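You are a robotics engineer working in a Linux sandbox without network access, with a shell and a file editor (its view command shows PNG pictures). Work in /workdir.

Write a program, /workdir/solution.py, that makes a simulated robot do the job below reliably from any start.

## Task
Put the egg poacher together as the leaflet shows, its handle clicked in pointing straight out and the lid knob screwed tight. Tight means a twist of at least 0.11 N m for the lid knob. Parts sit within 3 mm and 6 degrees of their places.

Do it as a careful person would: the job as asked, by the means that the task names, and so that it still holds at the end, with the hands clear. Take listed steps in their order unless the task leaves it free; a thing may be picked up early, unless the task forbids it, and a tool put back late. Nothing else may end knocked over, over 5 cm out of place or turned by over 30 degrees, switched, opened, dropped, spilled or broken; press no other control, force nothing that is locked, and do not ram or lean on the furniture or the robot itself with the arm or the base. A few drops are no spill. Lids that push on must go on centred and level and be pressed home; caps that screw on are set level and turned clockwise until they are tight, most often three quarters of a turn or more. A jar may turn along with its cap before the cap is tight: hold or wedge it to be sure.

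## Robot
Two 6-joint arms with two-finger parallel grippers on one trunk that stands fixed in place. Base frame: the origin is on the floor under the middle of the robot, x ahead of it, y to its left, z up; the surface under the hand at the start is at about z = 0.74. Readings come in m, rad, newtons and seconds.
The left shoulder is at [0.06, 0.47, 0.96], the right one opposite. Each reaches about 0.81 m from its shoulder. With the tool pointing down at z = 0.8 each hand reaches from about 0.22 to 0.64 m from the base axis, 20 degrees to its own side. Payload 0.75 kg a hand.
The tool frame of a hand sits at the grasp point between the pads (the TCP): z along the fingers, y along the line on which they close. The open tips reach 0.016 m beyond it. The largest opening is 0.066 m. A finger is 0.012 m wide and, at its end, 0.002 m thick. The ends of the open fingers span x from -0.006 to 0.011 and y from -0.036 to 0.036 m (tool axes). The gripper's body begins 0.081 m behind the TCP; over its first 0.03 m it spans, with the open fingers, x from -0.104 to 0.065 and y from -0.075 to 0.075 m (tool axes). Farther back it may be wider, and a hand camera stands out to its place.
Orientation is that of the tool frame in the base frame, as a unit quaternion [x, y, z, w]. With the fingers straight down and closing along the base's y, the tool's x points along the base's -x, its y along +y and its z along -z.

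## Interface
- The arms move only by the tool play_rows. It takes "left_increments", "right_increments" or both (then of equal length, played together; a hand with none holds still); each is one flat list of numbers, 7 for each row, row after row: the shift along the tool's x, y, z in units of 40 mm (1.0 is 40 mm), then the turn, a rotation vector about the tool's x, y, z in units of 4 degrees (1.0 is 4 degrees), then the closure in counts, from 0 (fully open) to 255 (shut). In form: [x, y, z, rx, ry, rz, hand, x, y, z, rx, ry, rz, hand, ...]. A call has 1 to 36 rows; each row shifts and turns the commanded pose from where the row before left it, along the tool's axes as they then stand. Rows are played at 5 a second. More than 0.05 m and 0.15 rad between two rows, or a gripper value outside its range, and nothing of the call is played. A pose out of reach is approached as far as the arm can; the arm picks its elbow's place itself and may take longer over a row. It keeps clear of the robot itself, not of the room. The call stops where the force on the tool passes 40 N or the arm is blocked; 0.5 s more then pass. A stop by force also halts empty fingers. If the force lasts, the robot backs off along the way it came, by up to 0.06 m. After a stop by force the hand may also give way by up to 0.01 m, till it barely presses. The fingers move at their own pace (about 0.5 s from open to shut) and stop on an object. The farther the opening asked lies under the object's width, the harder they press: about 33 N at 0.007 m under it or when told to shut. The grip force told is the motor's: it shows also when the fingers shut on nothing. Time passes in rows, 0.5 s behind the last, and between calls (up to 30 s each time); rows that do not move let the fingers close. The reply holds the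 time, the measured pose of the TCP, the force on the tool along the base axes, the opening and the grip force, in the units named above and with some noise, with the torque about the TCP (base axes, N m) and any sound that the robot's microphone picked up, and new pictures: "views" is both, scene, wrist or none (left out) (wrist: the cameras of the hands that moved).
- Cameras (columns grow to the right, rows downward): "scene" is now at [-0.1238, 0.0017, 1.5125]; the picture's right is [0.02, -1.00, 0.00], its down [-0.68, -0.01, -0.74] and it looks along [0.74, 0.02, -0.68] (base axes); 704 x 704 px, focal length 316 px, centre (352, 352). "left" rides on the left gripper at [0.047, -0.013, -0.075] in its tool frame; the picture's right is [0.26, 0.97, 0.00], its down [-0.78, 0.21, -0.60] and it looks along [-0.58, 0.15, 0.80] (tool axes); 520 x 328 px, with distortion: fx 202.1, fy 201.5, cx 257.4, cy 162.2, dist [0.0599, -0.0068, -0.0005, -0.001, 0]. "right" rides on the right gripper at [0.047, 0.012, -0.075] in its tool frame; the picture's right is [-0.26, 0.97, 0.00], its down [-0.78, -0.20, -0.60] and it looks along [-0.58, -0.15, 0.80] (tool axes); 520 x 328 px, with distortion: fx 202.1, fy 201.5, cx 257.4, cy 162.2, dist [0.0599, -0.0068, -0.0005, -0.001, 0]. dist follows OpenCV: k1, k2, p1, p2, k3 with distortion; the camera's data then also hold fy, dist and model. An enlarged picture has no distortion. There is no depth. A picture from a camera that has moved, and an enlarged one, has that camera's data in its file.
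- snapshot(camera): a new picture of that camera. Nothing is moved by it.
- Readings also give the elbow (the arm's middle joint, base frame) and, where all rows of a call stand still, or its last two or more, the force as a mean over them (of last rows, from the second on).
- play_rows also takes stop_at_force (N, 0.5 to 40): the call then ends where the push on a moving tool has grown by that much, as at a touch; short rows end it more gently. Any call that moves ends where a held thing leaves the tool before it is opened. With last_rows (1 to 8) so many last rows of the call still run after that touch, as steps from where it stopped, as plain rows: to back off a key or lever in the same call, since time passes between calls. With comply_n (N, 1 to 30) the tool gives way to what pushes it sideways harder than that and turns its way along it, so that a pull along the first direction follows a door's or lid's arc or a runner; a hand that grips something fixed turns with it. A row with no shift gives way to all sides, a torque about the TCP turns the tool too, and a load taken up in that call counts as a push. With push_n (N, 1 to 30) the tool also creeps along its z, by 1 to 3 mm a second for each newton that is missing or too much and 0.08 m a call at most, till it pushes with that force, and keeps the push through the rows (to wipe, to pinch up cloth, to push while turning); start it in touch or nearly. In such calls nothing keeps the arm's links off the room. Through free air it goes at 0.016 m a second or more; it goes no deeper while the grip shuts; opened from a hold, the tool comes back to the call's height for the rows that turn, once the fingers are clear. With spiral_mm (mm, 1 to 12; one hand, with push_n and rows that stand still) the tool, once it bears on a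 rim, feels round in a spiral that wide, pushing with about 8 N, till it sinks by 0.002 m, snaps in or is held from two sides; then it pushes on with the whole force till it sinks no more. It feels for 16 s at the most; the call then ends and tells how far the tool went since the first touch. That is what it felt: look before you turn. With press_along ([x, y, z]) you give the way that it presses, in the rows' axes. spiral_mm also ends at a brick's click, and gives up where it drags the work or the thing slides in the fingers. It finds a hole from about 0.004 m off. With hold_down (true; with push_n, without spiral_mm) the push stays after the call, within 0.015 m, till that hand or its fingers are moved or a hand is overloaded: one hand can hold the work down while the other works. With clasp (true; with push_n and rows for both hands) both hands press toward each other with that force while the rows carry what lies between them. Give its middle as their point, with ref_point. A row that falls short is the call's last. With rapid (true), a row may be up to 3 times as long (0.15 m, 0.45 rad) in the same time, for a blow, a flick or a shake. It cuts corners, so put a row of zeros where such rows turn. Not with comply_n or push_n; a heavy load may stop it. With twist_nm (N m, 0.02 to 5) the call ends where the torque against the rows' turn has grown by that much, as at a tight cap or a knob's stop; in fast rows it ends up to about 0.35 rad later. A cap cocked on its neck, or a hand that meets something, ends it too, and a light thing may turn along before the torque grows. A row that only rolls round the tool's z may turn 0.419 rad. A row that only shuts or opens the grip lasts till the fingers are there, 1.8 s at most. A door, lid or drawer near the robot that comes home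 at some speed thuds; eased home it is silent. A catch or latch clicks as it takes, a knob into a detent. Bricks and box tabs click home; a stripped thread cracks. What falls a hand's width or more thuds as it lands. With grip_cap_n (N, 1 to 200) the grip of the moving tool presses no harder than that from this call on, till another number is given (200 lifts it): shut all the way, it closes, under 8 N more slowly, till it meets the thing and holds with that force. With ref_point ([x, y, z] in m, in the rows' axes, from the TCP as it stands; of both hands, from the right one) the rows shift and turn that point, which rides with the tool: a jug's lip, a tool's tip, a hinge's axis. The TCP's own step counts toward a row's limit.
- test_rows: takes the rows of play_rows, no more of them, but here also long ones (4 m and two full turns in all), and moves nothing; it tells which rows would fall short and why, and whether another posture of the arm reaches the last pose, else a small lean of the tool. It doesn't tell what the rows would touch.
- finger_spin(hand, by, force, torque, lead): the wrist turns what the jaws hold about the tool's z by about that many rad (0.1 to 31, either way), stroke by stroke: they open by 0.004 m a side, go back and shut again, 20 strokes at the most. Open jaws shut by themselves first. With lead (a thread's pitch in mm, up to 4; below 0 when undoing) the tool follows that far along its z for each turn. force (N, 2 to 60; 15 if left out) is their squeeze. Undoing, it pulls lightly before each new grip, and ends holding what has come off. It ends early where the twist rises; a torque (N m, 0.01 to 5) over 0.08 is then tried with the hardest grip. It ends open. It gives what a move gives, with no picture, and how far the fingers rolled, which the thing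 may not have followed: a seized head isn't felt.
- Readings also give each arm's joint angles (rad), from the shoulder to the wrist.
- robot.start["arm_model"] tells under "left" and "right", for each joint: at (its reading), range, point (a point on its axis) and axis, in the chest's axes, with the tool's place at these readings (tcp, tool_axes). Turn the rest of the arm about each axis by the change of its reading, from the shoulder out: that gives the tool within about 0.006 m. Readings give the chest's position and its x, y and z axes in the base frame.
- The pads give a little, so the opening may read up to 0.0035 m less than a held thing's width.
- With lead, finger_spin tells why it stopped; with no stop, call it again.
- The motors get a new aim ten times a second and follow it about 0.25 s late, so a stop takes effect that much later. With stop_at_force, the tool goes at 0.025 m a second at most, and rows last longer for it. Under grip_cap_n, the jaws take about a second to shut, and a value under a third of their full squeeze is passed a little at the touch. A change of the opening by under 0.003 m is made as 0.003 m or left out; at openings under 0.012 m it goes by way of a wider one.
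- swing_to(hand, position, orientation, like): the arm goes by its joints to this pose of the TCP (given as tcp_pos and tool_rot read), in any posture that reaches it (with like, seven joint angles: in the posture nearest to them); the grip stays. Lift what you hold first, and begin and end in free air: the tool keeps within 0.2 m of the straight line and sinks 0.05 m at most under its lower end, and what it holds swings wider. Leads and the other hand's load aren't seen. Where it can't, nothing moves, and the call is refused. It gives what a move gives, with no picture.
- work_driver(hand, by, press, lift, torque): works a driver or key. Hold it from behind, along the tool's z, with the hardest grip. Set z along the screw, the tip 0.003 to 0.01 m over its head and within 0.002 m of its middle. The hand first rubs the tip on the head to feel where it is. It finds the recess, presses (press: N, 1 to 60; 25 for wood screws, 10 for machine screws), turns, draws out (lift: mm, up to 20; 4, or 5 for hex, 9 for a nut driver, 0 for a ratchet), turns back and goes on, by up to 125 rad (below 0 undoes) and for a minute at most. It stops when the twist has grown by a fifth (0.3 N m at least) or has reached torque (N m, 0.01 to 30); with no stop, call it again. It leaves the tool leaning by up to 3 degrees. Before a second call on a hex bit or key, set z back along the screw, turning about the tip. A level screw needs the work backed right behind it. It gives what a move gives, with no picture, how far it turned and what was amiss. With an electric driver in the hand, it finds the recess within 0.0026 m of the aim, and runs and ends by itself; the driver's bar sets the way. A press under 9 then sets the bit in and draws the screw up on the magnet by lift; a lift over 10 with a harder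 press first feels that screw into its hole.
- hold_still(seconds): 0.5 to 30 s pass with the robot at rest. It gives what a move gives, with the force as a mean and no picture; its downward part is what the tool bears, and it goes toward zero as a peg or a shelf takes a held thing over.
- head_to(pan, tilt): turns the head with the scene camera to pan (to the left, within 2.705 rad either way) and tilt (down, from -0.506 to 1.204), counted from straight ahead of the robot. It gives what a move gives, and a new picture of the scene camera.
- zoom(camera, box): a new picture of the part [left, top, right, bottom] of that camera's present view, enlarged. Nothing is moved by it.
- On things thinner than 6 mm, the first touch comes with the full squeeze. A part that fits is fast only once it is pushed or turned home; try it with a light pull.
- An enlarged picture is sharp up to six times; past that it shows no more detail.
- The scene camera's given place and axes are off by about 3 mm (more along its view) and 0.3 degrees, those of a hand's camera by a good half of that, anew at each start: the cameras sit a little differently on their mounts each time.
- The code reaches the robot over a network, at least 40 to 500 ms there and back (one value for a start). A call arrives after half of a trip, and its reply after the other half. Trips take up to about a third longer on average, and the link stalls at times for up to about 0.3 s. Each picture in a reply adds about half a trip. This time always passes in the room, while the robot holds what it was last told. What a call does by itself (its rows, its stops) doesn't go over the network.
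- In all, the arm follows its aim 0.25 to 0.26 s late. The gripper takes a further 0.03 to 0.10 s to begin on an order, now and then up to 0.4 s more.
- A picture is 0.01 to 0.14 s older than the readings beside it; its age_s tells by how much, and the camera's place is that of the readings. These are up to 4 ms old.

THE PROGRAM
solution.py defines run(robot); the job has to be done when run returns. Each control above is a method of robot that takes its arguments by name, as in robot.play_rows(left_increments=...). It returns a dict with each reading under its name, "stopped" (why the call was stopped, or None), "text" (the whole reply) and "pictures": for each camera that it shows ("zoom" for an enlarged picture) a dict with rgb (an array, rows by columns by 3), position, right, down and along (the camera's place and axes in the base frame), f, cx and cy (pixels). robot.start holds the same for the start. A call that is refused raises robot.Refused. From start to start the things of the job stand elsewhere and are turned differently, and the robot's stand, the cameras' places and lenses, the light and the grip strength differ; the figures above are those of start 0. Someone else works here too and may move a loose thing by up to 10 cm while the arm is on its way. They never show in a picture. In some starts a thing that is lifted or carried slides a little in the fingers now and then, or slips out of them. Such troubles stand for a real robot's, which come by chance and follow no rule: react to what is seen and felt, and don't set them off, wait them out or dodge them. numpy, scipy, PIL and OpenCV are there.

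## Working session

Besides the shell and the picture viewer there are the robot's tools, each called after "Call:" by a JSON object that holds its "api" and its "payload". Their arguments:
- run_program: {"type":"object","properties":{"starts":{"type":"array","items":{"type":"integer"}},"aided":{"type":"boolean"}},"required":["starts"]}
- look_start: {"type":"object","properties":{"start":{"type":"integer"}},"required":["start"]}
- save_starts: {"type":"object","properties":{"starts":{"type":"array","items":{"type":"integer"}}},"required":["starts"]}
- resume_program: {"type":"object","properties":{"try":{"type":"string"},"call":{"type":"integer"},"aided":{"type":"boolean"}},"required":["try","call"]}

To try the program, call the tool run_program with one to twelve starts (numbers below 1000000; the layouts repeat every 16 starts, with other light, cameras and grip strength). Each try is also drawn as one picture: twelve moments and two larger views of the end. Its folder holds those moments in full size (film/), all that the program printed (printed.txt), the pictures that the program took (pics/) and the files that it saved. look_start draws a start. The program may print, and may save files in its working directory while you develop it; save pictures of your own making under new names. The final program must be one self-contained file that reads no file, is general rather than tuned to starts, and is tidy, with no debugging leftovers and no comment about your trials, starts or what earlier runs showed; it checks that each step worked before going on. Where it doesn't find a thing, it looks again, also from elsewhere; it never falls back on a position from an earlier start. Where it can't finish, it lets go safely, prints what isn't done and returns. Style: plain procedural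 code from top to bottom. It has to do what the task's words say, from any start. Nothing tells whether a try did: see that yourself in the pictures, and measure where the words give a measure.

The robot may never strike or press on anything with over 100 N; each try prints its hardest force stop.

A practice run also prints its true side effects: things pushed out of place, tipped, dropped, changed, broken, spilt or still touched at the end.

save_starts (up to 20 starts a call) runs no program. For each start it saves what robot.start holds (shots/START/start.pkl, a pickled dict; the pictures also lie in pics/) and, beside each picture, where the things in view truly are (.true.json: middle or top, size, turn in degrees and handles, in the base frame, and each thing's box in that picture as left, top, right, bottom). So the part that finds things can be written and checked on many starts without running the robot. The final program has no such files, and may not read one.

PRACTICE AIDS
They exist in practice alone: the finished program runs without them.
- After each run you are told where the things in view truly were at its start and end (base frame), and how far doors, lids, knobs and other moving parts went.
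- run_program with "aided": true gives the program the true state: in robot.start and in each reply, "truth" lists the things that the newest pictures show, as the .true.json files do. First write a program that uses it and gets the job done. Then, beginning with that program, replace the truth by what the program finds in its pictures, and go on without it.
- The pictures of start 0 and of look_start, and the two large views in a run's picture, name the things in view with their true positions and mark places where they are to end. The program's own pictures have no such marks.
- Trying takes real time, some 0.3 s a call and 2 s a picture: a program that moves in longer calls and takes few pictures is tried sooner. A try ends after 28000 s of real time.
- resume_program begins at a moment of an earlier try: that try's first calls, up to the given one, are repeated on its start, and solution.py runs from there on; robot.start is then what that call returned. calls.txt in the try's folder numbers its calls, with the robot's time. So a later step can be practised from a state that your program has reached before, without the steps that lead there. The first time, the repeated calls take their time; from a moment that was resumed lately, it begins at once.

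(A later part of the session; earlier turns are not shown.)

```bash
cd /workdir && cat src/a_poses.py src/b_shapes.py src/c_pictures.py
```

```text
"""Puts the egg poacher together: handle, insert, four cups, lid and knob, in the leaflet's order.

The parts are found by fitting their edges to the cameras' pictures. The pan is drawn to where the right hand can work
on it from above, and the left hand passes over what lies out of the right hand's reach. Before each step the table
is looked over anew, so that whatever has been moved, has slipped or has not gone home is taken up again.
"""
from types import SimpleNamespace

import cv2
import numpy as np
from scipy.spatial import cKDTree
from scipy.spatial.transform import Rotation

MM = 0.001
UP = np.array([0.0, 0.0, 1.0])
TABLE = 0.74
BOARD_TOP = TABLE + 12 * MM
SHOULDER = {"left": np.array([0.06, 0.47, 0.96]), "right": np.array([0.06, -0.47, 0.96])}


# ---------------------------------------------------------------- poses

def unit(v):
    return v / np.maximum(np.linalg.norm(v, axis=-1, keepdims=True), 1e-12)


def frame(position=(0, 0, 0), rotvec=(0, 0, 0)):
    T = np.eye(4)
    T[:3, :3] = Rotation.from_rotvec(rotvec).as_matrix()
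    T[:3, 3] = position
    return T


def spin(degrees, axis=UP):
    return frame(rotvec=np.radians(degrees) * np.asarray(axis))


def heading(degrees):
    return np.array([np.cos(np.radians(degrees)), np.sin(np.radians(degrees)), 0.0])


def carry(T, points):
    return np.asarray(points, float) @ T[:3, :3].T + T[:3, 3]


def moved(T, shift=(0, 0, 0), turn=(0, 0, 0)):
    """T shifted, and turned about its own origin, both in the outer axes."""
    out = frame(T[:3, 3] + shift, turn)
    out[:3, :3] = out[:3, :3] @ T[:3, :3]
    return out


def gap(A, B):
    """The shift and the turn, in one vector, that move A to B."""
    return np.r_[B[:3, 3] - A[:3, 3], Rotation.from_matrix(B[:3, :3] @ A[:3, :3].T).as_rotvec()]


def within(outer, T):
    """T as seen from the frame outer."""
    return np.linalg.solve(outer, T)


def yaw_of(T):
    return np.degrees(np.arctan2(T[..., 1, 0] - T[..., 0, 1], T[..., 0, 0] + T[..., 1, 1]))


def tilt_of(T):
    return np.degrees(np.arccos(np.clip(T[..., 2, 2], -1, 1)))


def levelled(T):
    return frame(T[:3, 3]) @ spin(yaw_of(T))


def wrap(degrees, period=360):
    return (degrees + period / 2) % period - period / 2


# ---------------------------------------------------------------- shapes

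def chain(corners, pitch):
    """Points along a chain of straight edges, each with its tangent."""
    out = []
    for a, b in zip(np.array(corners[:-1], float), np.array(corners[1:], float)):
        n = int(np.clip(1.5 * np.linalg.norm(b - a) / pitch, 2, 40))
        out += [np.r_[a + (b - a) * (k + 1) / (n + 1), unit(b - a)] for k in range(n)]
    return np.array(out)


def shape(rings=(), walls=(), loops=(), rounded=(), rounding=3.0, dents=1.2, profile=(), bores=(), boxes=(), posts=(),
          pitch=3.0, period=0):
    """A part's edges, in mm: rings (x, y, z, r), outlines of cones (r0, z0, r1, z1) round its axis, chains of sharp
    edges, and chains of rounded ones, which show only as the outline, with dents of so much. The turned profile, less
    its bores (x, y, r), and the boxes hide edges. The posts (x, y, top, r) are the room that the part takes up.
    It looks the same after a turn by period degrees (0: by any)."""
    sharp, round_edges = [chain(loop, pitch) for loop in loops], [chain(loop, pitch) for loop in rounded]
    for x, y, z, r in rings:
        a = np.linspace(0, 2 * np.pi, int(np.clip(2 * np.pi * r / pitch, 24, 120)), endpoint=False)
        sharp.append(np.c_[x + r * np.cos(a), y + r * np.sin(a), 0 * a + z, -np.sin(a), np.cos(a), 0 * a])
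    cones = [(r0 + (r1 - r0) * t, z0 + (z1 - z0) * t, r1 - r0, z1 - z0)
             for r0, z0, r1, z1 in walls for t in np.linspace(0.15, 0.85, 5)]
    solid = np.zeros((400, 480), np.uint8)
    if len(profile):
        cv2.fillPoly(solid, [np.round(np.array(profile) * 4 + [0, 160]).astype(np.int32)], 1)
        solid = cv2.erode(solid, np.ones((5, 5), np.uint8))
    points = np.vstack(sharp + round_edges)[:, :3] * MM
    return SimpleNamespace(sharp=np.vstack(sharp) * MM, rods=np.vstack(round_edges + [np.zeros((0, 6))]) * MM,
                           cones=np.array(cones, float).reshape(-1, 4) * MM, solid=solid, period=period,
                           rounding=rounding * MM, dents=dents * MM,
                           bores=np.array(bores, float).reshape(-1, 3) * MM,
                           boxes=np.array(boxes, float).reshape(-1, 2, 3) * MM, posts=np.array(posts, float) * MM,
                           points=points, middle=(points.min(0) + points.max(0)) / 2,
                           radius=np.ptp(points, axis=0).max() / 2)


def hidden(part, points, eye):
    """Which points (in the part's frame) the part's solid hides from the eye."""
    way = unit(eye - points)
    out = np.zeros(len(points), bool)
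    if part.solid.any():
        ray = points[:, None] + way[:, None] * np.r_[1.5:30:1.0, 30:2000 * part.radius + 20:2.0][:, None] * MM
        r = np.clip(np.hypot(ray[..., 0], ray[..., 1]) * 4000, 0, 479).astype(int)
        z = np.clip(ray[..., 2] * 4000 + 160, 0, 399).astype(int)
        inside = part.solid[z, r] > 0
        for x, y, radius in part.bores:
            inside &= np.hypot(ray[..., 0] - x, ray[..., 1] - y) > radius + 0.5 * MM
        out |= inside.any(1)
    for low, high in part.boxes:
        a, b = (low + 0.4 * MM - points) / (way + 1e-12), (high - 0.4 * MM - points) / (way + 1e-12)
        out |= np.maximum(np.minimum(a, b).max(1), 0) < np.maximum(a, b).min(1)
    return out


def covered(covers, points, eye):
    """Which points are hidden from the eye by any of some parts, each given with its pose."""
    out = np.zeros(len(points), bool)
    for part, T in covers:
        out |= hidden(part, carry(np.linalg.inv(T), points), carry(np.linalg.inv(T), eye))
    return out


def edges_seen(part, eye):
    """Points and tangents of the edges and outlines that show from the eye (all in the part's frame)."""
    r, z, dr, dz = part.cones.T
    cosine = (dz * r + dr * (eye[2] - z)) / (dz * np.hypot(eye[0], eye[1]) + 1e-12)
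    ok = np.abs(cosine) < 0.98
    r, z, dr, dz = (np.tile(v[ok], 2) for v in (r, z, dr, dz))
    a = np.arctan2(eye[1], eye[0]) + np.r_[np.arccos(cosine[ok]), -np.arccos(cosine[ok])]
    rods = np.vstack([part.rods, part.rods * [1, 1, 1, -1, -1, -1]])
    aside = unit(np.cross(rods[:, 3:], eye - rods[:, :3]))
    outermost = (aside @ part.rods[:, :3].T).max(1, initial=-1) < (aside * rods[:, :3]).sum(1) + part.dents
    edges = np.vstack([part.sharp, (rods + np.c_[part.rounding * aside, 0 * aside])[outermost],
                       np.c_[r * np.cos(a), r * np.sin(a), z, dr * np.cos(a), dr * np.sin(a), dz]])
    points, tangents = edges[:, :3], unit(edges[:, 3:])
    show = ~hidden(part, points, eye)
    return points[show], tangents[show]


# Each part's frame has its origin at the middle of its underside (the handle's: of its peg's) and z up.
# x points to the pan's lug, along the handle, to a cup's tab and between two holes of the insert.
# The board's origin is the middle of its top; its posts are the handle's rests and the leaflet's foot behind it.
HOLES = [52 * heading(a)[:2] for a in (45, 135, 225, 315)]
HANDLE_PLAN = [(-8, -6.95), (135.9, -10.45), (144, -2.2), (144, 2.2), (135.9, 10.45), (-8, 6.95), (-8, -6.95)]
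BOARD = shape(loops=[[(-160, -430, 0), (160, -430, 0), (160, 430, 0), (-160, 430, 0), (-160, -430, 0)],
                     [(-160, -430, -12), (-160, 430, -12)]],
              posts=[(x, y, 20, 12) for x in (-138, -125, -112) for y in (-233, -317)]
              + [(220, y, 20, 30) for y in range(-210, 211, 42)])
PAN = shape(rings=[(0, 0, 58, 101.5), (0, 0, 58, 98.5), (0, 0, 42.5, 92.3), (0, 0, 3, 86), (0, 0, 40.5, 101.5),
                   (117.3, 0, 35, 7.2)],
            loops=[[(101, -11.7, z), (128, -11.7, z), (128, 11.7, z), (101, 11.7, z)] for z in (34.7, 21.3)],
            profile=[(0, 0), (88, 0), (96, 11), (96, 38), (101.5, 40.5), (101.5, 58), (98.5, 58), (98.5, 42.5),
                     (92.3, 42.5), (92.3, 10), (86, 3), (0, 3)],
            boxes=[[(100, -12, 21), (128, 12, 35)]], posts=[(0, 0, 58, 102), (116, 0, 35, 16)], period=360)
LUG = SimpleNamespace(**{**vars(PAN), "sharp": PAN.sharp[PAN.sharp[:, 0] > 103 * MM]})
HANDLE = shape(rings=[(18, 0, 32.3, 6.05)] * 2 + [(0, 0, 0, 6.1)], walls=[(6.1, 1, 6.1, 12)],
               rounded=[[(x, y, z) for x, y in HANDLE_PLAN] for z in (15, 27.3)]
               + [[(x, y, 15), (x, y, 27.3)] for x, y in HANDLE_PLAN[:-1]],
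               profile=[(0, 0), (6, 0), (6, 12), (0, 12)], boxes=[[(-10, -9.3, 12.2), (138, 9.3, 30)]],
               posts=[(x, 0, 32, 15) for x in range(0, 140, 19)], pitch=2.5, period=360)
INSERT = shape(rings=[(x, y, z, r) for x, y, r in [(0, 0, 97)] + [(*h, 28.5) for h in HOLES] for z in (0, 3)]
               + [(0, 0, 28.5, 8.5), (0, 0, 11, 8.7)], walls=[(9, 11, 9, 28)],
               profile=[(0, 0), (97, 0), (97, 3), (4, 3), (4, 11), (9, 11), (9, 29), (0, 29)],
               bores=[(*h, 28.5) for h in HOLES], posts=[(0, 0, 3, 97), (0, 0, 29, 9)], pitch=4.5, period=90)
CUP = shape(rings=[(0, 0, 27, 31.5), (0, 0, 27, 25.7), (0, 0, 2, 20), (0, 0, 10, 24.8)],
            loops=[[(r, -8, 27), (r, -8, 43.7), (r, 8, 43.7), (r, 8, 27)] for r in (27.2, 30.4)],
            profile=[(0, 0), (18, 0), (24.8, 10), (27, 25), (31.5, 25), (31.5, 27), (0, 27)],
            boxes=[[(27.2, -8, 27), (30.4, 8, 44)]], posts=[(0, 0, 27, 32), (26, 0, 44, 8)], period=360)
LID = shape(rings=[(0, 0, 7, 102.5), (0, 0, 9, 102.5), (0, 0, 12, 93.9), (0, 0, 66, 2)]
            + [(0, 0, 55, 13), (0, 0, 39.5, 14)] * 2, walls=[(14, 40, 14, 54), (2.9, 55, 2.9, 65)] * 2,
            rounded=[[(*84.5 * heading(a)[:2], 23.7) for a in np.arange(0, 361, 7.5)]], rounding=8, dents=3, pitch=4,
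            profile=[(0, 0), (96, 0), (96, 7), (102.5, 7), (102.5, 9), (93.5, 12), (92, 23), (86, 29), (50, 36),
                     (14, 39.5), (14, 55), (3, 55), (3, 66), (0, 66)],
            posts=[(0, 0, 12, 103), (0, 0, 31, 93), (0, 0, 39, 50), (0, 0, 66, 14)])
LOBES = [(19.3 + 0.56 * np.cos(np.radians(12 * a))) * heading(a)[:2] for a in np.arange(0, 361, 7.5)]
KNOB = shape(rings=[(0, 0, 0, 13), (0, 0, 0, 4.3), (0, 0, 27.3, 18.8)], walls=[(21, 14, 21, 26), (13, 0, 13, 7)],
             rounded=[[(*corner, z) for corner in LOBES] for z in (14.35, 24.9)], rounding=1.5, dents=1.9,
             profile=[(0, 0), (13, 0), (13, 7.5), (20.3, 13), (20.3, 26), (17, 27.6), (0, 28)],
             posts=[(0, 0, 28, 22)], period=30)
CUPS = ("cup 1", "cup 2", "cup 3", "cup 4")
PARTS = {"pan": PAN, "handle": HANDLE, "insert": INSERT, **dict.fromkeys(CUPS, CUP), "lid": LID, "knob": KNOB}

# The fingers, in the tool's frame: the outline of the open tips, and the hull of one finger from its pad outward.
FINGERTIPS = shape(loops=[[(15, 47 * s, -14), (9.2, 33.4 * s, 16), (-1.2, 33.4 * s, 16), (-6.7, 33.4 * s, -14)]
                          for s in (1, -1)], pitch=1.5)
FINGER_HULL = [(-1.5, 0, 16), (9.5, 0, 16), (9.5, 1, 16), (-17, 0, -70), (17, 0, -45), (21, 25, -40), (-17, 25, -40),
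               (21, 27, -48), (17, 27, -70), (-17, 27, -70)]


# ---------------------------------------------------------------- pictures

def project(pic, points):
    d = np.asarray(points, float) - pic["position"]
    depth = np.maximum(d @ pic["along"], 0.004)
    x, y = d @ pic["right"] / depth, d @ pic["down"] / depth
    if "dist" in pic:
        k1, k2, p1, p2 = pic["dist"][:4]
        r2 = np.minimum(x * x + y * y, 4.0)
        k = 1 + k1 * r2 + k2 * r2 * r2
        x, y = x * k + 2 * p1 * x * y + p2 * (r2 + 2 * x * x), y * k + p1 * (r2 + 2 * y * y) + 2 * p2 * x * y
    return np.stack([pic["cx"] + pic["f"] * x, pic["cy"] + pic.get("fy", pic["f"]) * y], -1)


def sample(image, pixels):
    flat = pixels.reshape(-1, pixels.shape[-2], 2).astype(np.float32)
    out = cv2.remap(image, flat, None, cv2.INTER_LINEAR, borderMode=cv2.BORDER_REPLICATE)
    return out.reshape(pixels.shape[:-1] + image.shape[2:])


def prepare(pic):
    """A copy of a picture with what the edge search needs; "free" marks the pixels that may be used."""
    image = 16 * np.sqrt(pic["rgb"].astype(np.float32) + 4)
    soft = cv2.GaussianBlur(image, (0, 0), 1.2)
    gx, gy = cv2.Sobel(soft, -1, 1, 0, scale=1 / 8), cv2.Sobel(soft, -1, 0, 1, scale=1 / 8)
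    return {**pic, **{key: np.array(pic[key], float) for key in ("position", "right", "down", "along")},
            "image": cv2.GaussianBlur(image, (0, 0), 0.7),
            "tensor": np.dstack([(gx * gx).sum(2), (gx * gy).sum(2), (gy * gy).sum(2)]),
            "free": np.pad(np.ones(np.subtract(image.shape[:2], 6), np.uint8), 3)}


def usable(pic, pixels):
    rows, columns = pic["free"].shape
    return pic["free"][np.clip(pixels[..., 1], 0, rows - 1).astype(int),
                       np.clip(pixels[..., 0], 0, columns - 1).astype(int)] > 0


def blot(pic, mask, points):
    """Clears the pixels of a mask that the hull of some points takes up in a picture."""
    points = points[(points - pic["position"]) @ pic["along"] > 0.008]
    if len(points):
        hull = cv2.convexHull(project(pic, points).astype(np.int32))
        cv2.fillPoly(mask, [hull], 0)
        cv2.polylines(mask, [hull], True, 0, 7)


def outline(pic, part, T, covers=()):
    """A part's edge points that should show in a picture: in its own frame, as pixels, and their normals."""
    points, tangents = edges_seen(part, carry(np.linalg.inv(T), pic["position"]))
    world = carry(T, points)
    show = ((world - pic["position"]) @ pic["along"] > 0.02) & ~covered(covers, world, pic["position"])
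    pixels = project(pic, world)
    along = unit(project(pic, carry(T, points + 1e-4 * tangents)) - pixels)
    return points[show], pixels[show], along[show][:, ::-1] * [1, -1]


def edge_strength(pic, pixels, normals):
    """From 0 to 1: how clearly edges with these normals run through each set of pixels."""
    xx, xy, yy = np.moveaxis(sample(pic["tensor"], pixels), -1, 0)
    across = xx * normals[..., 0] ** 2 + 2 * xy * normals[..., 0] * normals[..., 1] + yy * normals[..., 1] ** 2
    g = np.maximum(np.sqrt(np.maximum(across, 0)) - 1.5 * np.sqrt(np.maximum(xx + yy - across, 0)), 0)
    show = usable(pic, pixels)
    return (g / (g + 3.0) * show).sum(-1) / (0.5 * show.sum(-1) + 0.5 * show.shape[-1])


def edge_offsets(pic, pixels, normals, reach):
    """For each pixel, the way along its normal to the best edge within reach, and that edge's clearness."""
    steps = np.arange(-reach - 1.0, reach + 1.01, 0.5)
    line = pixels[:, None] + steps[None, :, None] * normals[:, None]
    side = normals[:, None, ::-1] * [1, -1]
    colours = sum(sample(pic["image"], line + s * side) for s in (-1.2, 0, 1.2)) / 3
    g = np.linalg.norm(colours[:, 2:] - colours[:, :-2], axis=2)
    a, b, c = g[:, :-2], g[:, 1:-1], g[:, 2:]
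    at = steps[2:-2]
    clear = b / (b + 5.0) * ((b >= a) & (b > c)) * usable(pic, line[:, 2:-2])
    best = (np.arange(len(g)), np.argmax(clear * np.exp(-(at / reach) ** 2), axis=1))
    fine = 0.25 * (a[best] - c[best]) / np.minimum(a[best] - 2 * b[best] + c[best], -1e-6)
    return at[best[1]] + np.clip(fine, -0.25, 0.25), clear[best]


def loose(shift, tilt, turn, rise=None):
    """A spread of so many mm sideways and up, and degrees of tilt and turn."""
    return np.diag(np.r_[np.array([shift, shift, shift if rise is None else rise]) * MM,
                         np.radians([tilt, tilt, turn])] ** 2)


def refine(pic, part, T, prior, spread, covers=(), reaches=(6, 4, 3, 2, 2)):
    """Pulls a part's pose onto the picture's edges, held loosely to the prior pose by the 6 x 6 spread.
    The fit holds the pose, its spread, and as its score the share of the edges that the picture bears out."""
    hold = np.linalg.inv(spread)
    for reach in reaches:
        points, pixels, normals = outline(pic, part, T, covers)
        show = usable(pic, pixels)
        if show.sum() < 10:
            return SimpleNamespace(pose=T, spread=spread, score=0.0, borne=0.0)
        points, pixels, normals = points[show], pixels[show], normals[show]
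        offsets, clear = edge_offsets(pic, pixels, normals, reach)
        arms = points @ T[:3, :3].T
        rates = np.stack([((project(pic, T[:3, 3] + arms + d) - pixels) * normals).sum(1)
                          for d in 1e-5 * np.eye(3)], 1) / 1e-5
        J = np.c_[rates, np.cross(arms, rates)]
        pull, step = hold @ gap(T, prior), np.zeros(6)
        for _ in range(4):
            w = 0.5 * clear ** 2 / (1 + ((offsets - J @ step) / (0.3 * reach)) ** 2) ** 2
            firm = J.T @ (J * w[:, None]) + hold
            step = np.linalg.solve(firm, J.T @ (w * offsets) + pull)
        T = moved(T, step[:3], step[3:])
    borne = np.minimum(clear / 0.6, 1) * np.exp(-0.5 * ((offsets - J @ step) / 0.8) ** 2)
    return SimpleNamespace(pose=T, spread=np.linalg.inv(firm), score=borne.sum() / (len(borne) + 4),
                           borne=borne.sum())


def merit(fit):
    """A fit's worth beside one that shows other edges of the part: its score, weighted by how many bear it out."""
    return fit.score * fit.borne ** 0.5


def grid(half_x, half_y, stride):
    """Level shifts in rows and columns, up to so far each way."""
    xs, ys = (np.arange(-round(half / stride), round(half / stride) + 1) * stride for half in (half_x, half_y))
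    return np.stack(np.meshgrid(xs, ys, [0.0], indexing="ij"), -1)[:, :, 0]


def peaks(score, size, keep):
    """The rows and columns of the highest few local maxima."""
    score = score.astype(np.float32)
    found = np.argwhere(score >= cv2.dilate(score, np.ones((size, size), np.uint8)))
    return sorted(map(tuple, found), key=lambda k: -score[k])[:keep]


def sweep(pic, part, T, half_x, half_y, covers=(), keep=2):
    """The best few places for a part as it slides level by up to so far from T, with their scores."""
    points, _, normals = outline(pic, part, T, covers)
    if len(points) < 10:
        return []
    pick = slice(None, None, max(1, len(points) // 80))
    world = carry(T, points[pick])
    stride = max(1.8 * np.linalg.norm(world.mean(0) - pic["position"]) / pic["f"], min(half_x / 16, 4 * MM))
    shifts = grid(half_x, half_y, stride)
    score = np.vstack([edge_strength(pic, project(pic, rows[:, :, None] + world), normals[pick])
                       for rows in np.array_split(shifts, 1 + shifts.size // 12000)])
    return [(score[k], moved(T, shifts[k])) for k in peaks(score, 5, keep)]


def locate(pic, part, guesses, radius, spread, covers=(), keep=5):
    """The best fit of a part that lies within radius of one of the guessed poses."""
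    starts = sorted(((score, T) for guess in guesses for score, T in sweep(pic, part, guess, radius, radius, covers)),
                    key=lambda start: -start[0])[:keep]
    fits = [refine(pic, part, T, T, spread, covers) for _, T in starts]
    fits.append(SimpleNamespace(pose=guesses[0], spread=spread, score=0.0, borne=0.0))
    return max(fits, key=lambda fit: fit.score)


def best_turn(pic, part, fit, spread, covers=()):
    """The fit, or a better one with the part turned about its own axis. The pan's turn shows by its lug alone."""
    if not part.period or part is HANDLE:
        return fit
    mark = LUG if part is PAN else part
    stride = min(np.degrees(2.5 * MM / part.radius), part.period / 12)
    turned = [fit.pose @ spin(a) for a in np.arange(0, part.period, stride)]
    views = [outline(pic, mark, T, covers)[1:] for T in turned]
    score = np.array([edge_strength(pic, *view) * len(view[0]) ** 0.5 if len(view[0]) > 9 else 0 for view in views])
    fits = [fit] + [refine(pic, part, turned[k], turned[k], spread, covers, (4, 3, 2, 2))
                    for k, _ in peaks(score[:, None], 5, 3)]
    marks = [refine(pic, mark, fit.pose, fit.pose, loose(0.3, 0.1, 0.1), covers, (2,)) for fit in fits]
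    return fits[np.argmax([merit(seen) for seen in marks])]
```

```bash
cd /workdir && cat src/d_survey.py
```

```text
# ---------------------------------------------------------------- looking the table over

WORK_AREA = np.array([0.49, -0.10, BOARD_TOP])
WORK_HALF = (0.305, 0.62)
BASE_PLATE = np.array([(x, y, 0.833) for x in (0.0, 0.185) for y in (-0.62, 0.62)])
FAIR, SURE = 0.5, 0.68
GROUPS = {"pan": ("pan", "handle"), "insert": ("insert", *CUPS), "lid": ("lid",), "knob": ("knob",)}


def zoom_on(job, points, margin):
    """An enlarged picture from the scene camera round some points, with a margin in its pixels."""
    pixels = project(job.scene, points)
    middle, half = (pixels.min(0) + pixels.max(0)) / 2, np.ptp(pixels, axis=0).max() / 2 + margin
    box = [float(v) for v in np.r_[middle - half, middle + half]]
    pic = prepare(job.robot.zoom(camera="scene", box=box)["pictures"]["zoom"])
    blot(pic, pic["free"], BASE_PLATE)
    return pic


def close_up(job, spot, hand=None):
    """The sharpest picture of what lies round a spot, from the scene camera or else from a hand's."""
    if hand:
        return hand_picture(job, hand, spot + grid(0.12, 0.12, 0.12).reshape(-1, 3))
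    return zoom_on(job, [spot], 58 * job.scene["f"] / 316)


def find_board(pic):
    """The board's pose, by the step in brightness round its edge."""
    light = np.log(pic["image"][..., 1])
    rim = BOARD.points[BOARD.points[:, 2] == 0]
    inward = -np.sign(rim) * (np.abs(rim) > np.array([159, 429, 1]) * MM) * 6 * MM
    shifts = grid(0.18, 0.25, 4 * MM)
    inner, outer = (sample(light, project(pic, WORK_AREA + shifts[:, :, None] + rim + s * inward)) for s in (1, -1))
    T = frame(WORK_AREA + shifts[peaks(np.clip(inner - outer, -0.05, 0.05).mean(2), 5, 1)[0]])
    return refine(pic, BOARD, T, T, loose(10, 0.05, 2, 0.2))


def inside_board(job, points):
    """How far points lie inside the board's edge (below zero: outside)."""
    return (np.array([160, 430]) * MM - np.abs(carry(np.linalg.inv(job.board), points)[..., :2])).min(-1)


def surface_under(job, points):
    return np.where(inside_board(job, points) > 0, BOARD_TOP, TABLE)


def support_under(job, name, points):
    """How high a part is borne at some points: by the table, the board, or the pan and what is fitted in it."""
    if name == "pan":
        return surface_under(job, points)
    top = 83 if "lid" in job.seated else 52 if PARTS[name].radius > 50 * MM else 46 if "insert" in job.seated else 3
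    over_pan = np.linalg.norm((points - job.places["pan"][:3, 3])[..., :2], axis=-1) < 0.1
    return np.where(over_pan, job.places["pan"][2, 3] + top * MM, surface_under(job, points))


def resting(part, turned, spot, level):
    """The pose of a part, turned so, whose middle is over a spot and whose lowest point is at a level."""
    middle = carry(turned, part.middle)
    lowest = min(carry(turned, np.vstack([part.points, [0, 0, 0]]))[:, 2])
    return moved(turned, [spot[0] - middle[0], spot[1] - middle[1], level - lowest])


def ways_to_lie(part, tumbled):
    """The ways in which a part may be turned when it stands or leans on the board's edge, or when it has tumbled."""
    if part is HANDLE:
        return [spin(a) @ spin(roll, [1, 0, 0]) for a in range(0, 360, 6)
                for roll in ((90, 180, 270) if tumbled else (0,))]
    if part is CUP:
        tilts = (65, 100, 170) if tumbled else (0, 25)
    elif part is KNOB:
        tilts = (25, 90, 180) if tumbled else (0, 59)
    else:
        tilts = (0,) if part is PAN else (15,) if tumbled else (0, 6.5)
    return [spin(tilt, heading(a)) @ spin(turn) for tilt in tilts for turn in ((0, 10, 20) if part is KNOB else (0,))
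            for a in range(0, 360 if tilt % 180 else 1, 30 if tilt > 9 else 45)]


def colour_map(job, pic, part):
    """From 0 to 1: how much each pixel has a cup's yellow, or else the black of the handle and the knob."""
    rgb = cv2.GaussianBlur(pic["rgb"].astype(np.float32), (0, 0), 1) + 2
    board = project(pic, carry(job.board, grid(0.15, 0.42, 0.02)))
    wood = np.median(sample(rgb, board)[usable(pic, board) == usable(pic, board).max()], axis=0)
    red, green, blue = np.moveaxis(rgb / wood, -1, 0)
    if part is CUP:
        return np.clip((0.85 - blue / green) / 0.2, 0, 1)
    return np.maximum(np.clip((0.36 - red) / 0.1, 0, 1),
                      np.clip((0.75 - red) / 0.15, 0, 1) * np.clip((blue / red - 1.1) / 0.15, 0, 1))


def has_its_colour(job, pic, part, T):
    if part.radius > 90 * MM:
        return True
    inner = project(pic, carry(T, 0.7 * part.points + 0.3 * part.middle))
    show = usable(pic, inner)
    return (sample(colour_map(job, pic, part).astype(np.float32), inner) * show).sum() > 0.45 * show.sum()


def likely_spots(job, pic, name):
    """Where a wide picture suggests a part's middle to be, the likeliest first and other parts' places last."""
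    part, free = PARTS[name], pic["free"].copy()
    for other, T in job.places.items():
        if other != name and (part is not CUP or PARTS[other] is CUP):
            blot(pic, free, carry(T, np.vstack([PARTS[other].points, PARTS[other].points * [1, 1, 0]])))
    if name in ("pan", "insert", "lid"):
        found = [start for y in (-2, 0, 2) for start in sweep({**pic, "free": free}, part, frame(
            WORK_AREA + [0, y * WORK_HALF[1] / 3, 0]), WORK_HALF[0], WORK_HALF[1] / 3)]
        on_pan = [job.places["pan"][:3, 3] + 50 * MM * UP] if job.seated else []
        return [T[:3, 3] for _, T in sorted(found, key=lambda start: -start[0])[:3]] + on_pan
    spots = WORK_AREA + grid(*WORK_HALF, 4 * MM)
    spots[..., 2] = support_under(job, name, spots) + 15 * MM
    colour = colour_map(job, pic, part) * (free if part is CUP else 0.25 * pic["free"] + 0.75 * free)
    plan = sample(colour.astype(np.float32), project(pic, spots))
    score = cv2.GaussianBlur(plan, (0, 0), part.radius / (7 * MM), borderType=cv2.BORDER_CONSTANT)
    if part is KNOB:
        score -= cv2.GaussianBlur(plan, (0, 0), 9, borderType=cv2.BORDER_CONSTANT)
    return [spots[k] for k in peaks(score, 11, 3) if score[k] > 0.05]


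def covers_of(job, name, but=()):
    """The other parts near a part, with their poses."""
    return [(PARTS[other], T) for other, T in job.places.items() if other != name and other not in but
            and np.linalg.norm(T[:3, 3] - job.places.get(name, T)[:3, 3]) < 0.3]


def base_of(name):
    """The part that a part is put onto."""
    return "insert" if name in CUPS else "lid" if name == "knob" else "pan"


def put(job, name, T):
    """Notes a part's place. All that is fitted to it goes along with it."""
    for other in job.seated:
        if base_of(other) == name:
            put(job, other, T @ within(job.places[name], job.places[other]))
    job.places[name] = T


def assembly(job, pic, only=PARTS):
    """The pan and all that is fitted to it as one shape, made of the edges that show from a picture's camera."""
    eye = carry(np.linalg.inv(job.places["pan"]), pic["position"])
    members = {name: within(job.places["pan"], job.places[name]) for name in ("pan", *job.seated)}
    edges = []
    for name, seat in members.items():
        if name in only:
            points, tangents = edges_seen(PARTS[name], carry(np.linalg.inv(seat), eye))
            points, tangents = carry(seat, points), tangents @ seat[:3, :3].T
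            covers = [(PARTS[other], T) for other, T in members.items() if other != name]
            edges.append(np.c_[points, tangents][~covered(covers, points, eye)])
    return SimpleNamespace(**{**vars(PAN), "sharp": np.vstack(edges), "solid": np.zeros(1), "boxes": []})


def single_out(job, pic, name):
    """Measures the pan with its handle, the insert with its cups or the lid by themselves, for they have some play
    in each other. Their turn is changed much only where the picture clearly shows it. Tells the fit's score."""
    pan, part = job.places["pan"], assembly(job, pic, GROUPS[name])
    fit, turned = (locate(pic, part, [pan @ spin(a) for a in turns], 5 * MM, loose(3, 0.1, 2, 0.3), keep=12)
                   for turns in ([0], [-6, -4, -2, 2, 4, 6]))
    fit = turned if turned.score > fit.score + 0.03 else fit
    if fit.score > FAIR:
        put(job, name, levelled(fit.pose @ within(pan, job.places[name])))
    return fit.score


def examine(job, wide, name, spot, hand):
    """The best fit of a part whose middle is about over a spot, however it lies there."""
    part, covers = PARTS[name], covers_of(job, name)
    big = part.radius > 50 * MM
    reach = 0 if big else 15 * MM
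    pic, best = close_up(job, spot + part.middle * [0, 0, 1], hand), None
    for tumbled in (False, True):
        rests = 7 * MM if part is HANDLE and not tumbled else 0
        guesses = [resting(part, turned, spot, level + rests) for turned in ways_to_lie(part, tumbled)
                   for level in np.unique(support_under(job, name, spot + grid(reach, reach, 0.015)))]
        spread = loose(10, 0.05 if part is PAN else 4 if big else 8, 10, 4)
        if big:
            rough = best_turn(wide, part, locate(wide, part, guesses, 25 * MM, spread), spread)
            guesses = [moved(rough.pose, rise * MM * unit(rough.pose[:3, 3] - pic["position"])) for rise in (-8, 0, 8)]
        fit = locate(pic, part, guesses, (5 if big else 15) * MM, spread, covers, 3 if big else 10)
        fit = best_turn(pic, part, fit, spread, covers)
        best = fit if best is None or fit.score > best.score + 0.05 else best
        if best.score > SURE:
            break
    return best


def find(job, wide, name, hand=None):
    """Looks for a loose part in a wide picture and notes its place. Tells whether it was found."""
    taken = [carry(T, PARTS[other].middle) for other, T in job.places.items() if other in CUPS]
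    score, place = 0.62 if hand else FAIR, None
    for spot in likely_spots(job, wide, name):
        fit = examine(job, wide, name, spot, hand)
        middle = carry(fit.pose, PARTS[name].middle)
        twin = name in CUPS and any(np.linalg.norm(middle - point) < 20 * MM for point in taken)
        if fit.score > score and not twin and has_its_colour(job, wide, PARTS[name], fit.pose):
            score, place = fit.score, fit.pose
        if score > (0.62 if name == "pan" else SURE):
            break
    if place is not None:
        job.places[name] = levelled(place) if tilt_of(place) < 1 + 0.2 / PARTS[name].radius else place
    return place is not None


def find_from_elsewhere(job, name):
    """Looks for a part from above with the hands' cameras, from one place after the other."""
    found = False
    for hand, places in (("right", [(0.3, -0.15), (0.5, -0.2), (0.5, -0.5), (0.3, -0.5)]),
                         ("left", [(0.3, 0.15), (0.5, 0.2), (0.4, 0.45)])):
        for x, y in places:
            if not found:
                follow(job, hand, [frame([x, y, 1.03]) @ spin(10, [0, 1, 0]) @ DOWN], 35 * MM)
                found = find(job, hand_picture(job, hand), name, hand)
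        park(job, hand)
    return found


def track_pan(job, wide):
    """Finds the pan, with what is fitted to it, round its last place. Tells its close-up."""
    last, spread = job.surveyed["pan"][0], loose(5, 0.05, 3, 0.2)
    for radius, turns in ((20 * MM, range(-6, 7, 3)), (150 * MM, range(-60, 61, 5))):
        put(job, "pan", last)
        put(job, "pan", locate(wide, assembly(job, wide), [last @ spin(a) for a in turns], radius, spread).pose)
        pic = close_up(job, carry(job.places["pan"], [0.04, 0, 0.04]))
        if single_out(job, pic, "pan") > FAIR:
            return pic
    raise Mishap("the pan is not to be seen")


def check_seat(job, pic, name):
    """Measures how a fitted part lies. If that is not as the leaflet shows, it counts as loose again, unless it is
    fast or has been laid in three times; then it is noted as doubtful."""
    part, T = PARTS[name], job.places[name]
    big = part.radius > 90 * MM
    guesses = [T] + [T @ spin(3.5, heading(a)) for a in range(0, 360, 45) if big]
    guesses += [T @ spin(a) for a in (-8, -4, 4, 8) if part is INSERT]
    fit = locate(pic, part, guesses, 8 * MM, loose(3, 3, 4, 0.3), covers_of(job, name), 9)
    error = min((gap(seat, fit.pose) for seat in seats(job, name)), key=lambda e: 100 * np.hypot(*e[:2]) + abs(e[5]))
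    turn = abs(np.degrees(error[5])) if part.period > 30 else 0
    level = tilt_of(fit.pose) < (1.5 if big else 5)
    job.doubted.discard(name)
    if fit.score > 0.45 and np.hypot(*error[:2]) < 3.5 * MM and turn < (3 if big else 4.5) and level:
        put(job, name, T if name == "handle" else levelled(fit.pose))
    elif name in ("handle", "knob") or job.tries[name] >= 3:
        job.doubted.add(name)
    else:
        job.seated.remove(name)
        del job.places[name]
        if fit.score > FAIR:
            job.places[name] = fit.pose


def clearness(pic, name, T):
    return edge_strength(pic, *outline(pic, PARTS[name], T)[1:])


def survey(job):
    """Parks the hands, checks the parts that were fitted last, and brings the places of all parts up to date.
    A part that the hand has missed twice running is looked for from elsewhere first."""
    for hand in SHOULDER:
        park(job, hand)
    wide = zoom_on(job, WORK_AREA + np.array([-1, 1])[:, None] * [0.26, WORK_HALF[1], 0], 0)
    job.board = find_board(wide).pose
    fitted = {name: job.places[name] for name in ("pan", *job.seated) if job.seated}
    job.places = {name: T for name, (T, clear) in job.surveyed.items()
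                  if name != "pan" and name not in job.touched and clearness(wide, name, T) > 0.8 * clear} | fitted
    if job.seated:
        pic, last = track_pan(job, wide), job.seated[-1]
        if base_of(last) != "pan":
            single_out(job, pic, base_of(last))
        for name in [name for name in job.seated if PARTS[name] is PARTS[last]]:
            check_seat(job, pic, name)
    for name in ("pan", "insert", "lid", "handle", *CUPS, "knob"):
        if not (name in job.places or job.misses[name] % 3 == 2 and find_from_elsewhere(job, name)
                or find(job, wide, name) or find_from_elsewhere(job, name)):
            raise Mishap(f"the {name} is not to be seen")
        job.surveyed[name] = job.places[name], clearness(wide, name, job.places[name])
        job.touched.discard(name)
```

```bash
cd /workdir && cat src/e_arms.py
```

```text
# ---------------------------------------------------------------- the arms

DOWN = spin(180, [0, 1, 0])
REACH = 0.592
OPEN = 66 * MM
LEAN_PLAY = np.radians(2.5) ** 2 * np.eye(2)
PADS = np.array([4, 0, 10]) * MM
PARKED = {"left": frame([0.22, 0.55, 1.05]) @ DOWN, "right": frame([0.22, -0.58, 1.05]) @ DOWN}


class Mishap(Exception):
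    """A step has not gone as it should."""


def act(job, control, **arguments):
    job.now = getattr(job.robot, control)(**arguments)
    return job.now


def read_pose(job, hand):
    return frame(job.now[hand + "_tcp_pos"], Rotation.from_quat(job.now[hand + "_tool_rot"]).as_rotvec())


def arm_of(hand, T):
    """From the shoulder to the wrist, for one or many poses of the tool."""
    return T[..., :3, 3] - 0.2 * T[..., :3, 2] - SHOULDER[hand]


def bearing(hand, T):
    arm = arm_of(hand, T)
    return np.degrees(np.arctan2(arm[..., 1], arm[..., 0]))


def roll_of(hand, T):
    """About how far the wrist's last joint is turned, in degrees."""
    return wrap(bearing(hand, T) - yaw_of(T @ DOWN))


def slopes(hand, T):
    """How steeply, in rad, the line from the shoulder to the wrist rises, and how steeply the forearm does."""
    arm = arm_of(hand, T)
    line = np.arcsin(unit(arm)[2])
    return line, line - np.arccos(min(np.linalg.norm(arm) / 0.606, 1))


def lean_axes(hand, T):
    """The two axes round which the hand leans from where it is read: the wrist's hinge and the forearm."""
    out, slope = heading(bearing(hand, T)), slopes(hand, T)[1]
    return np.c_[np.cross(UP, out), np.cos(slope) * out + np.sin(slope) * UP]


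def true_pose(job, hand, read):
    return moved(read, turn=lean_axes(hand, read) @ job.lean[hand])


def tool(job, hand):
    return true_pose(job, hand, read_pose(job, hand))


def within_reach(hand, T, reach=REACH):
    """A pose of the tool, leant outward as far as the arm needs to get there."""
    for _ in range(80):
        if np.linalg.norm(arm_of(hand, T)) <= reach:
            break
        T = moved(T, turn=np.radians(0.5) * unit(np.cross(T[:3, 2], arm_of(hand, T))))
    return T


def to_read(job, hand, T):
    """What the readings say when the tool truly is at T."""
    return within_reach(hand, moved(T, turn=-lean_axes(hand, T) @ job.lean[hand]))


def play(job, hand, steps, **options):
    """Plays steps (shift and turn in the tool's axes) with the hand's present grip."""
    grip = round(255 * (1 - job.opening[hand] / OPEN))
    rows = [[*step[:3] / 0.04, *np.degrees(step[3:]) / 4, grip] for step in np.array(steps, float)]
    for first in range(0, len(rows), 36):
        flat = [float(value) for row in rows[first:first + 36] for value in row]
        if act(job, "play_rows", views="none", **{hand + "_increments": flat}, **options)["stopped"]:
            return job.now["stopped"]
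    return None


def path(hand, start, end, pace):
    """The poses of the rows on a straight line. The wrist unwinds the way that keeps it within its range, and the
    rows are shorter where the arm is nearly stretched and the elbow would have to whip round."""
    twist = yaw_of(within(start, end))
    unwound = roll_of(hand, end) - roll_of(hand, start) - wrap(bearing(hand, end) - bearing(hand, start))
    twist += 360 * round((unwound - twist) / 360)
    swing, shift = gap(np.eye(4), within(start, end) @ spin(-twist))[3:], end[:3, 3] - start[:3, 3]

    def poses(shares):
        return np.array([moved(start @ frame(rotvec=s * swing) @ spin(s * twist), s * shift) for s in shares])

    shares = np.linspace(0, 1, 21)
    bend = np.arccos(np.minimum(np.linalg.norm(arm_of(hand, poses(shares)), axis=1) / 0.606, 0.99))
    even = max(np.linalg.norm(shift) / pace, np.hypot(np.linalg.norm(swing), np.radians(twist)) / 0.11, 0.01) / 20
    rows = np.r_[0, np.cumsum(np.maximum(np.abs(np.diff(np.log(bend))) / 0.08, even))]
    return poses(np.interp(np.linspace(0, rows[-1], 2 + int(rows[-1]))[1:], rows, shares))


def follow(job, hand, goals, pace=25 * MM):
    """Moves the tool from where it is along straight lines through some poses."""
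    poses = [read_pose(job, hand)]
    for goal in goals:
        poses += list(path(hand, poses[-1], to_read(job, hand, goal), pace))
    stopped = play(job, hand, [gap(np.eye(4), within(a, b)) for a, b in zip(poses, poses[1:] + poses[-1:])])
    if stopped:
        raise Mishap(f"the {hand} hand was stopped: {stopped}")


def set_fingers(job, hand, opening):
    job.opening[hand] = min(opening, OPEN)
    play(job, hand, np.zeros((4, 6)))
    return job.now[hand + "_opening"]


def rise_to(job, hand, goal):
    """Moves up to a pose, and once more if the soft joints have left the tool far below it."""
    follow(job, hand, [goal], 10 * MM)
    if tool(job, hand)[2, 3] < goal[2, 3] - 10 * MM:
        follow(job, hand, [goal], 10 * MM)


def slant(hand, T):
    """The line on which to come down to a pose of the tool: from a little farther out, so that the shoulder and the
    elbow both keep turning."""
    return UP + np.clip(-np.tan(slopes(hand, T)).mean(), 0, 0.12) * heading(bearing(hand, T))


def step_down(job, hand, goal):
    """Moves the tool a little way down to a pose. Tells whether something bears it there. The joints' friction shows
    as an upward force too, so the most that has shown in the first stretch of the way down is left out."""
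    follow(job, hand, [goal], 8 * MM)
    force, top, free = job.now[hand + "_ft_force"][2], *job.descent[hand]
    if top - tool(job, hand)[2, 3] > 30 * MM and free > -np.inf:
        return force > free + 4
    job.descent[hand] = top, max(free, force)
    return force > 14


def lower(job, hand, goal, way):
    """Comes down onto a pose along a line. The soft joints are true only while none of them turns back, so it
    goes in steps that all lead down, each putting right most of what is left aside. Tells how far off it ends."""
    job.descent[hand] = tool(job, hand)[2, 3], -np.inf
    for _ in range(24):
        error = gap(true_pose(job, hand, to_read(job, hand, goal)), tool(job, hand))
        height, aside = error[2], error[:3] - error[2] * way / way[2]
        depth = np.clip(0.3 * height, 2.5 * MM, 12 * MM)
        shift, turn = (0.7, 0.2) if height < 15 * MM else (0.9, 0.8)
        if height < 1.2 * MM or step_down(job, hand, moved(tool(job, hand), -shift * aside - depth * way / way[2],
                                                           -turn * error[3:])):
            break
    return gap(goal, tool(job, hand))[:3]


def sink(job, hand, most):
    """Lets the tool go on down, by so much at most. Tells whether it has come to be borne."""
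    floor, way = tool(job, hand)[2, 3] - most, slant(hand, tool(job, hand))
    for _ in range(10 + int(most / (2 * MM))):
        if step_down(job, hand, moved(tool(job, hand), -2.5 * MM * way)):
            return True
        if tool(job, hand)[2, 3] < floor:
            break
    return False


def posts_at(part, T):
    """The room that a part takes up at a pose, as upright posts (x, y, top, r) in the base frame."""
    tops, feet = carry(T, part.posts[:, :3]), carry(T, part.posts[:, :3] * [1, 1, 0])
    top = np.maximum(tops[:, 2], feet[:, 2]) + part.posts[:, 3] * np.sin(np.radians(tilt_of(T)))
    return np.c_[(tops + feet)[:, :2] / 2, top, part.posts[:, 3]]


def posts_round(job, *but):
    """The posts of everything on the table but some parts."""
    return np.vstack([posts_at(BOARD, job.board)]
                     + [posts_at(PARTS[name], T) for name, T in job.places.items() if name not in but])


def travel(job, hand, goal, pace=25 * MM):
    """Takes the tool, and what it holds, up, across and down to a pose, just clear of all that stands on the way."""
    here, name = tool(job, hand), job.held[hand]
    load = np.vstack([FINGERTIPS.points] + ([carry(job.grasp[hand], PARTS[name].points)] if name else []))
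    hang = max(-(load @ T[2, :3]).min() for T in (here, *path(hand, here, goal, pace)))
    posts, line = posts_round(job, name), np.linspace(here[:2, 3], goal[:2, 3], 20)
    apart = np.linalg.norm(posts[:, None, :2] - line, axis=2).min(1) - posts[:, 3]
    level = posts[apart < 0.06 + np.linalg.norm(load, axis=1).max(), 2].max(initial=BOARD_TOP) + hang + 30 * MM
    follow(job, hand, [moved(T, max(level - T[2, 3], 0) * UP) for T in (here, goal)] + [goal], pace)


def park(job, hand):
    if np.linalg.norm(gap(tool(job, hand), PARKED[hand])[:3]) > 0.04:
        here = tool(job, hand)
        follow(job, hand, [moved(here, max(0.95 - here[2, 3], 0) * UP), PARKED[hand]], 35 * MM)
        job.lean_spread[hand] += LEAN_PLAY


# ---------------------------------------------------------------- the hands' cameras

def camera_frame(pic):
    axes = np.c_[pic["right"], pic["down"], pic["along"]]
    return frame(pic["position"], Rotation.from_matrix(axes).as_rotvec())


def measure_mount(job, hand, pic):
    """Notes where the camera is said to sit on the hand, and where the open fingertips in its picture show it to."""
    pic, read = prepare(pic), read_pose(job, hand)
    job.lens[hand] = {key: pic[key] for key in ("f", "cx", "cy")}
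    job.mount_told[hand] = within(read, camera_frame(pic))
    tips = locate(pic, FINGERTIPS, [read], 4 * MM, loose(2, 0.15, 0.15))
    job.mount[hand] = within(tips.pose if tips.score > FAIR else read, camera_frame(pic))


def place_camera(job, hand, pic):
    pic["tool"] = true_pose(job, hand, pic["read"])
    pic["right"], pic["down"], pic["along"], pic["position"] = (pic["tool"] @ job.mount[hand])[:3].T


def hand_picture(job, hand, points=None):
    """A picture from a hand's camera, enlarged round some points if they are given and close together. It holds the
    camera's and the tool's true poses, and leaves out the fingers."""
    box = np.array([0, 0, 520, 328])
    if points is not None:
        lens = {**job.lens[hand], "read": read_pose(job, hand)}
        place_camera(job, hand, lens)
        pixels = np.clip(project(lens, points), box[:2], box[2:])
        half = np.maximum((np.ptp(pixels, axis=0) / 2 + 12) / box[2:], 0.17).max() * box[2:]
        middle = np.clip((pixels.min(0) + pixels.max(0)) / 2, half, box[2:] - half)
        box = np.r_[middle - half, middle + half] if half[0] < 210 else box
    if box[2] - box[0] < 520:
        pic = prepare(job.robot.zoom(camera=hand, box=[float(v) for v in box])["pictures"]["zoom"])
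    else:
        pic = prepare(job.robot.snapshot(camera=hand)["pictures"][hand])
    pic["read"] = camera_frame(pic) @ np.linalg.inv(job.mount_told[hand])
    place_camera(job, hand, pic)
    for side in (1, -1):
        corners = (np.array(FINGER_HULL) * MM + [0, job.now[hand + "_opening"] / 2, 0]) * [1, side, 1]
        blot(pic, pic["free"], carry(pic["tool"], np.vstack([np.linspace(a, b, 8) for a in corners for b in corners])))
    return pic


def learn_lean(job, hand, pic, fit, known, doubt):
    """Corrects the hand's lean by how a part of known tilt (within doubt, in rad) shows in its picture."""
    axes = lean_axes(hand, pic["read"])[:2]
    spread = job.lean_spread[hand] + np.radians(0.4) ** 2 * np.eye(2)
    gain = spread @ axes.T @ np.linalg.inv(axes @ spread @ axes.T + 4 * fit.spread[3:5, 3:5] + doubt ** 2 * np.eye(2))
    job.lean[hand] = job.lean[hand] + gain @ np.cross(fit.pose[:3, 2], known[:3, 2])[:2]
    job.lean_spread[hand] = spread - gain @ axes @ spread
    seen = within(pic["tool"], fit.pose)
    place_camera(job, hand, pic)
    return pic["tool"] @ seen


def core_of(part, T):
    """The points of a part that matter most for gripping it or fitting it."""
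    return carry(T, part.points[part.points[:, 0] < 45 * MM] if part is HANDLE else part.points)


def sight(job, hand, name, finely=False):
    """Measures a part's place with a hand's camera, which also tells how the hand leans.
    A fitted part is found along with the pan and the rest, and then measured by itself."""
    pic = hand_picture(job, hand, core_of(PARTS[name], job.places[name]) if finely else None)
    whole = "pan" if name in job.seated else name
    part, known = assembly(job, pic) if whole == "pan" else PARTS[whole], job.places[whole]
    covers = covers_of(job, whole, job.seated if whole == "pan" else ())
    level = tilt_of(known) < 0.5
    while True:
        unsure = job.lean_spread[hand].trace() > np.radians(2) ** 2
        leans = np.radians(grid(3.5, 3.5, 3.5).reshape(-1, 3)) if unsure else np.zeros((1, 3))
        guesses = [moved(moved(pic["tool"], turn=lean) @ within(pic["tool"], known), up * MM * UP)
                   for lean in leans for up in range(-12, 13, 4)]
        spread = loose(8, 3 if unsure or not level else 1.5, 4, 4)
        fit = locate(pic, part, guesses, 20 * MM, spread, covers, 16 if unsure else 7)
        if unsure or fit.score > 0.58:
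            break
        job.lean_spread[hand] += LEAN_PLAY
    if part.radius < 50 * MM and not finely:
        fit = best_turn(pic, part, fit, spread, covers)
    if fit.score < 0.42:
        raise Mishap(f"the {name} is not where it was")
    T = fit.pose
    if part is not HANDLE and part is not KNOB:
        T = learn_lean(job, hand, pic, fit, known, (0.25 if level else 1.5) * MM / part.radius)
    if level:
        T = levelled(refine(pic, part, T, levelled(T), loose(3, 0.15, 3), covers, (3, 2, 2)).pose)
    put(job, whole, T)
    if whole == "pan" and job.seated:
        single_out(job, pic, name)


def sight_load(job, hand):
    """Measures how the held part sits in the fingers. The pads square it up, so it can mainly pivot and slide."""
    name = job.held[hand]
    pic = hand_picture(job, hand, core_of(PARTS[name], tool(job, hand) @ job.grasp[hand]))
    axes, T = pic["tool"][:3, :3], pic["tool"] @ job.grasp[hand]
    pads = carry(pic["tool"], PADS)
    mapping = np.block([[axes, np.cross(axes.T, T[:3, 3] - pads).T], [np.zeros((3, 3)), axes]])
    spread = mapping @ np.diag(np.r_[np.array([2, 0.5, 2]) * MM, np.radians([0.7, 2.5, 1.5])] ** 2) @ mapping.T
    fit = refine(pic, PARTS[name], T, T, spread)
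    for pivots, margin in (((-5, 0, 5), 1.1), (range(-30, 31, 5), 1.25)):
        if fit.score < SURE:
            slid = [pic["tool"] @ frame(PADS + down * MM * UP) @ spin(pivot, [0, 1, 0]) @ frame(-PADS) @ job.grasp[hand]
                    for down in range(-3, 13, 3) for pivot in pivots]
            other = locate(pic, PARTS[name], slid, 6 * MM, spread, keep=8)
            fit = other if merit(other) > margin * merit(fit) else fit
    if fit.score < 0.35:
        raise Mishap(f"the {name} does not show in the {hand} hand")
    job.grasp[hand] = within(pic["tool"], fit.pose)
```

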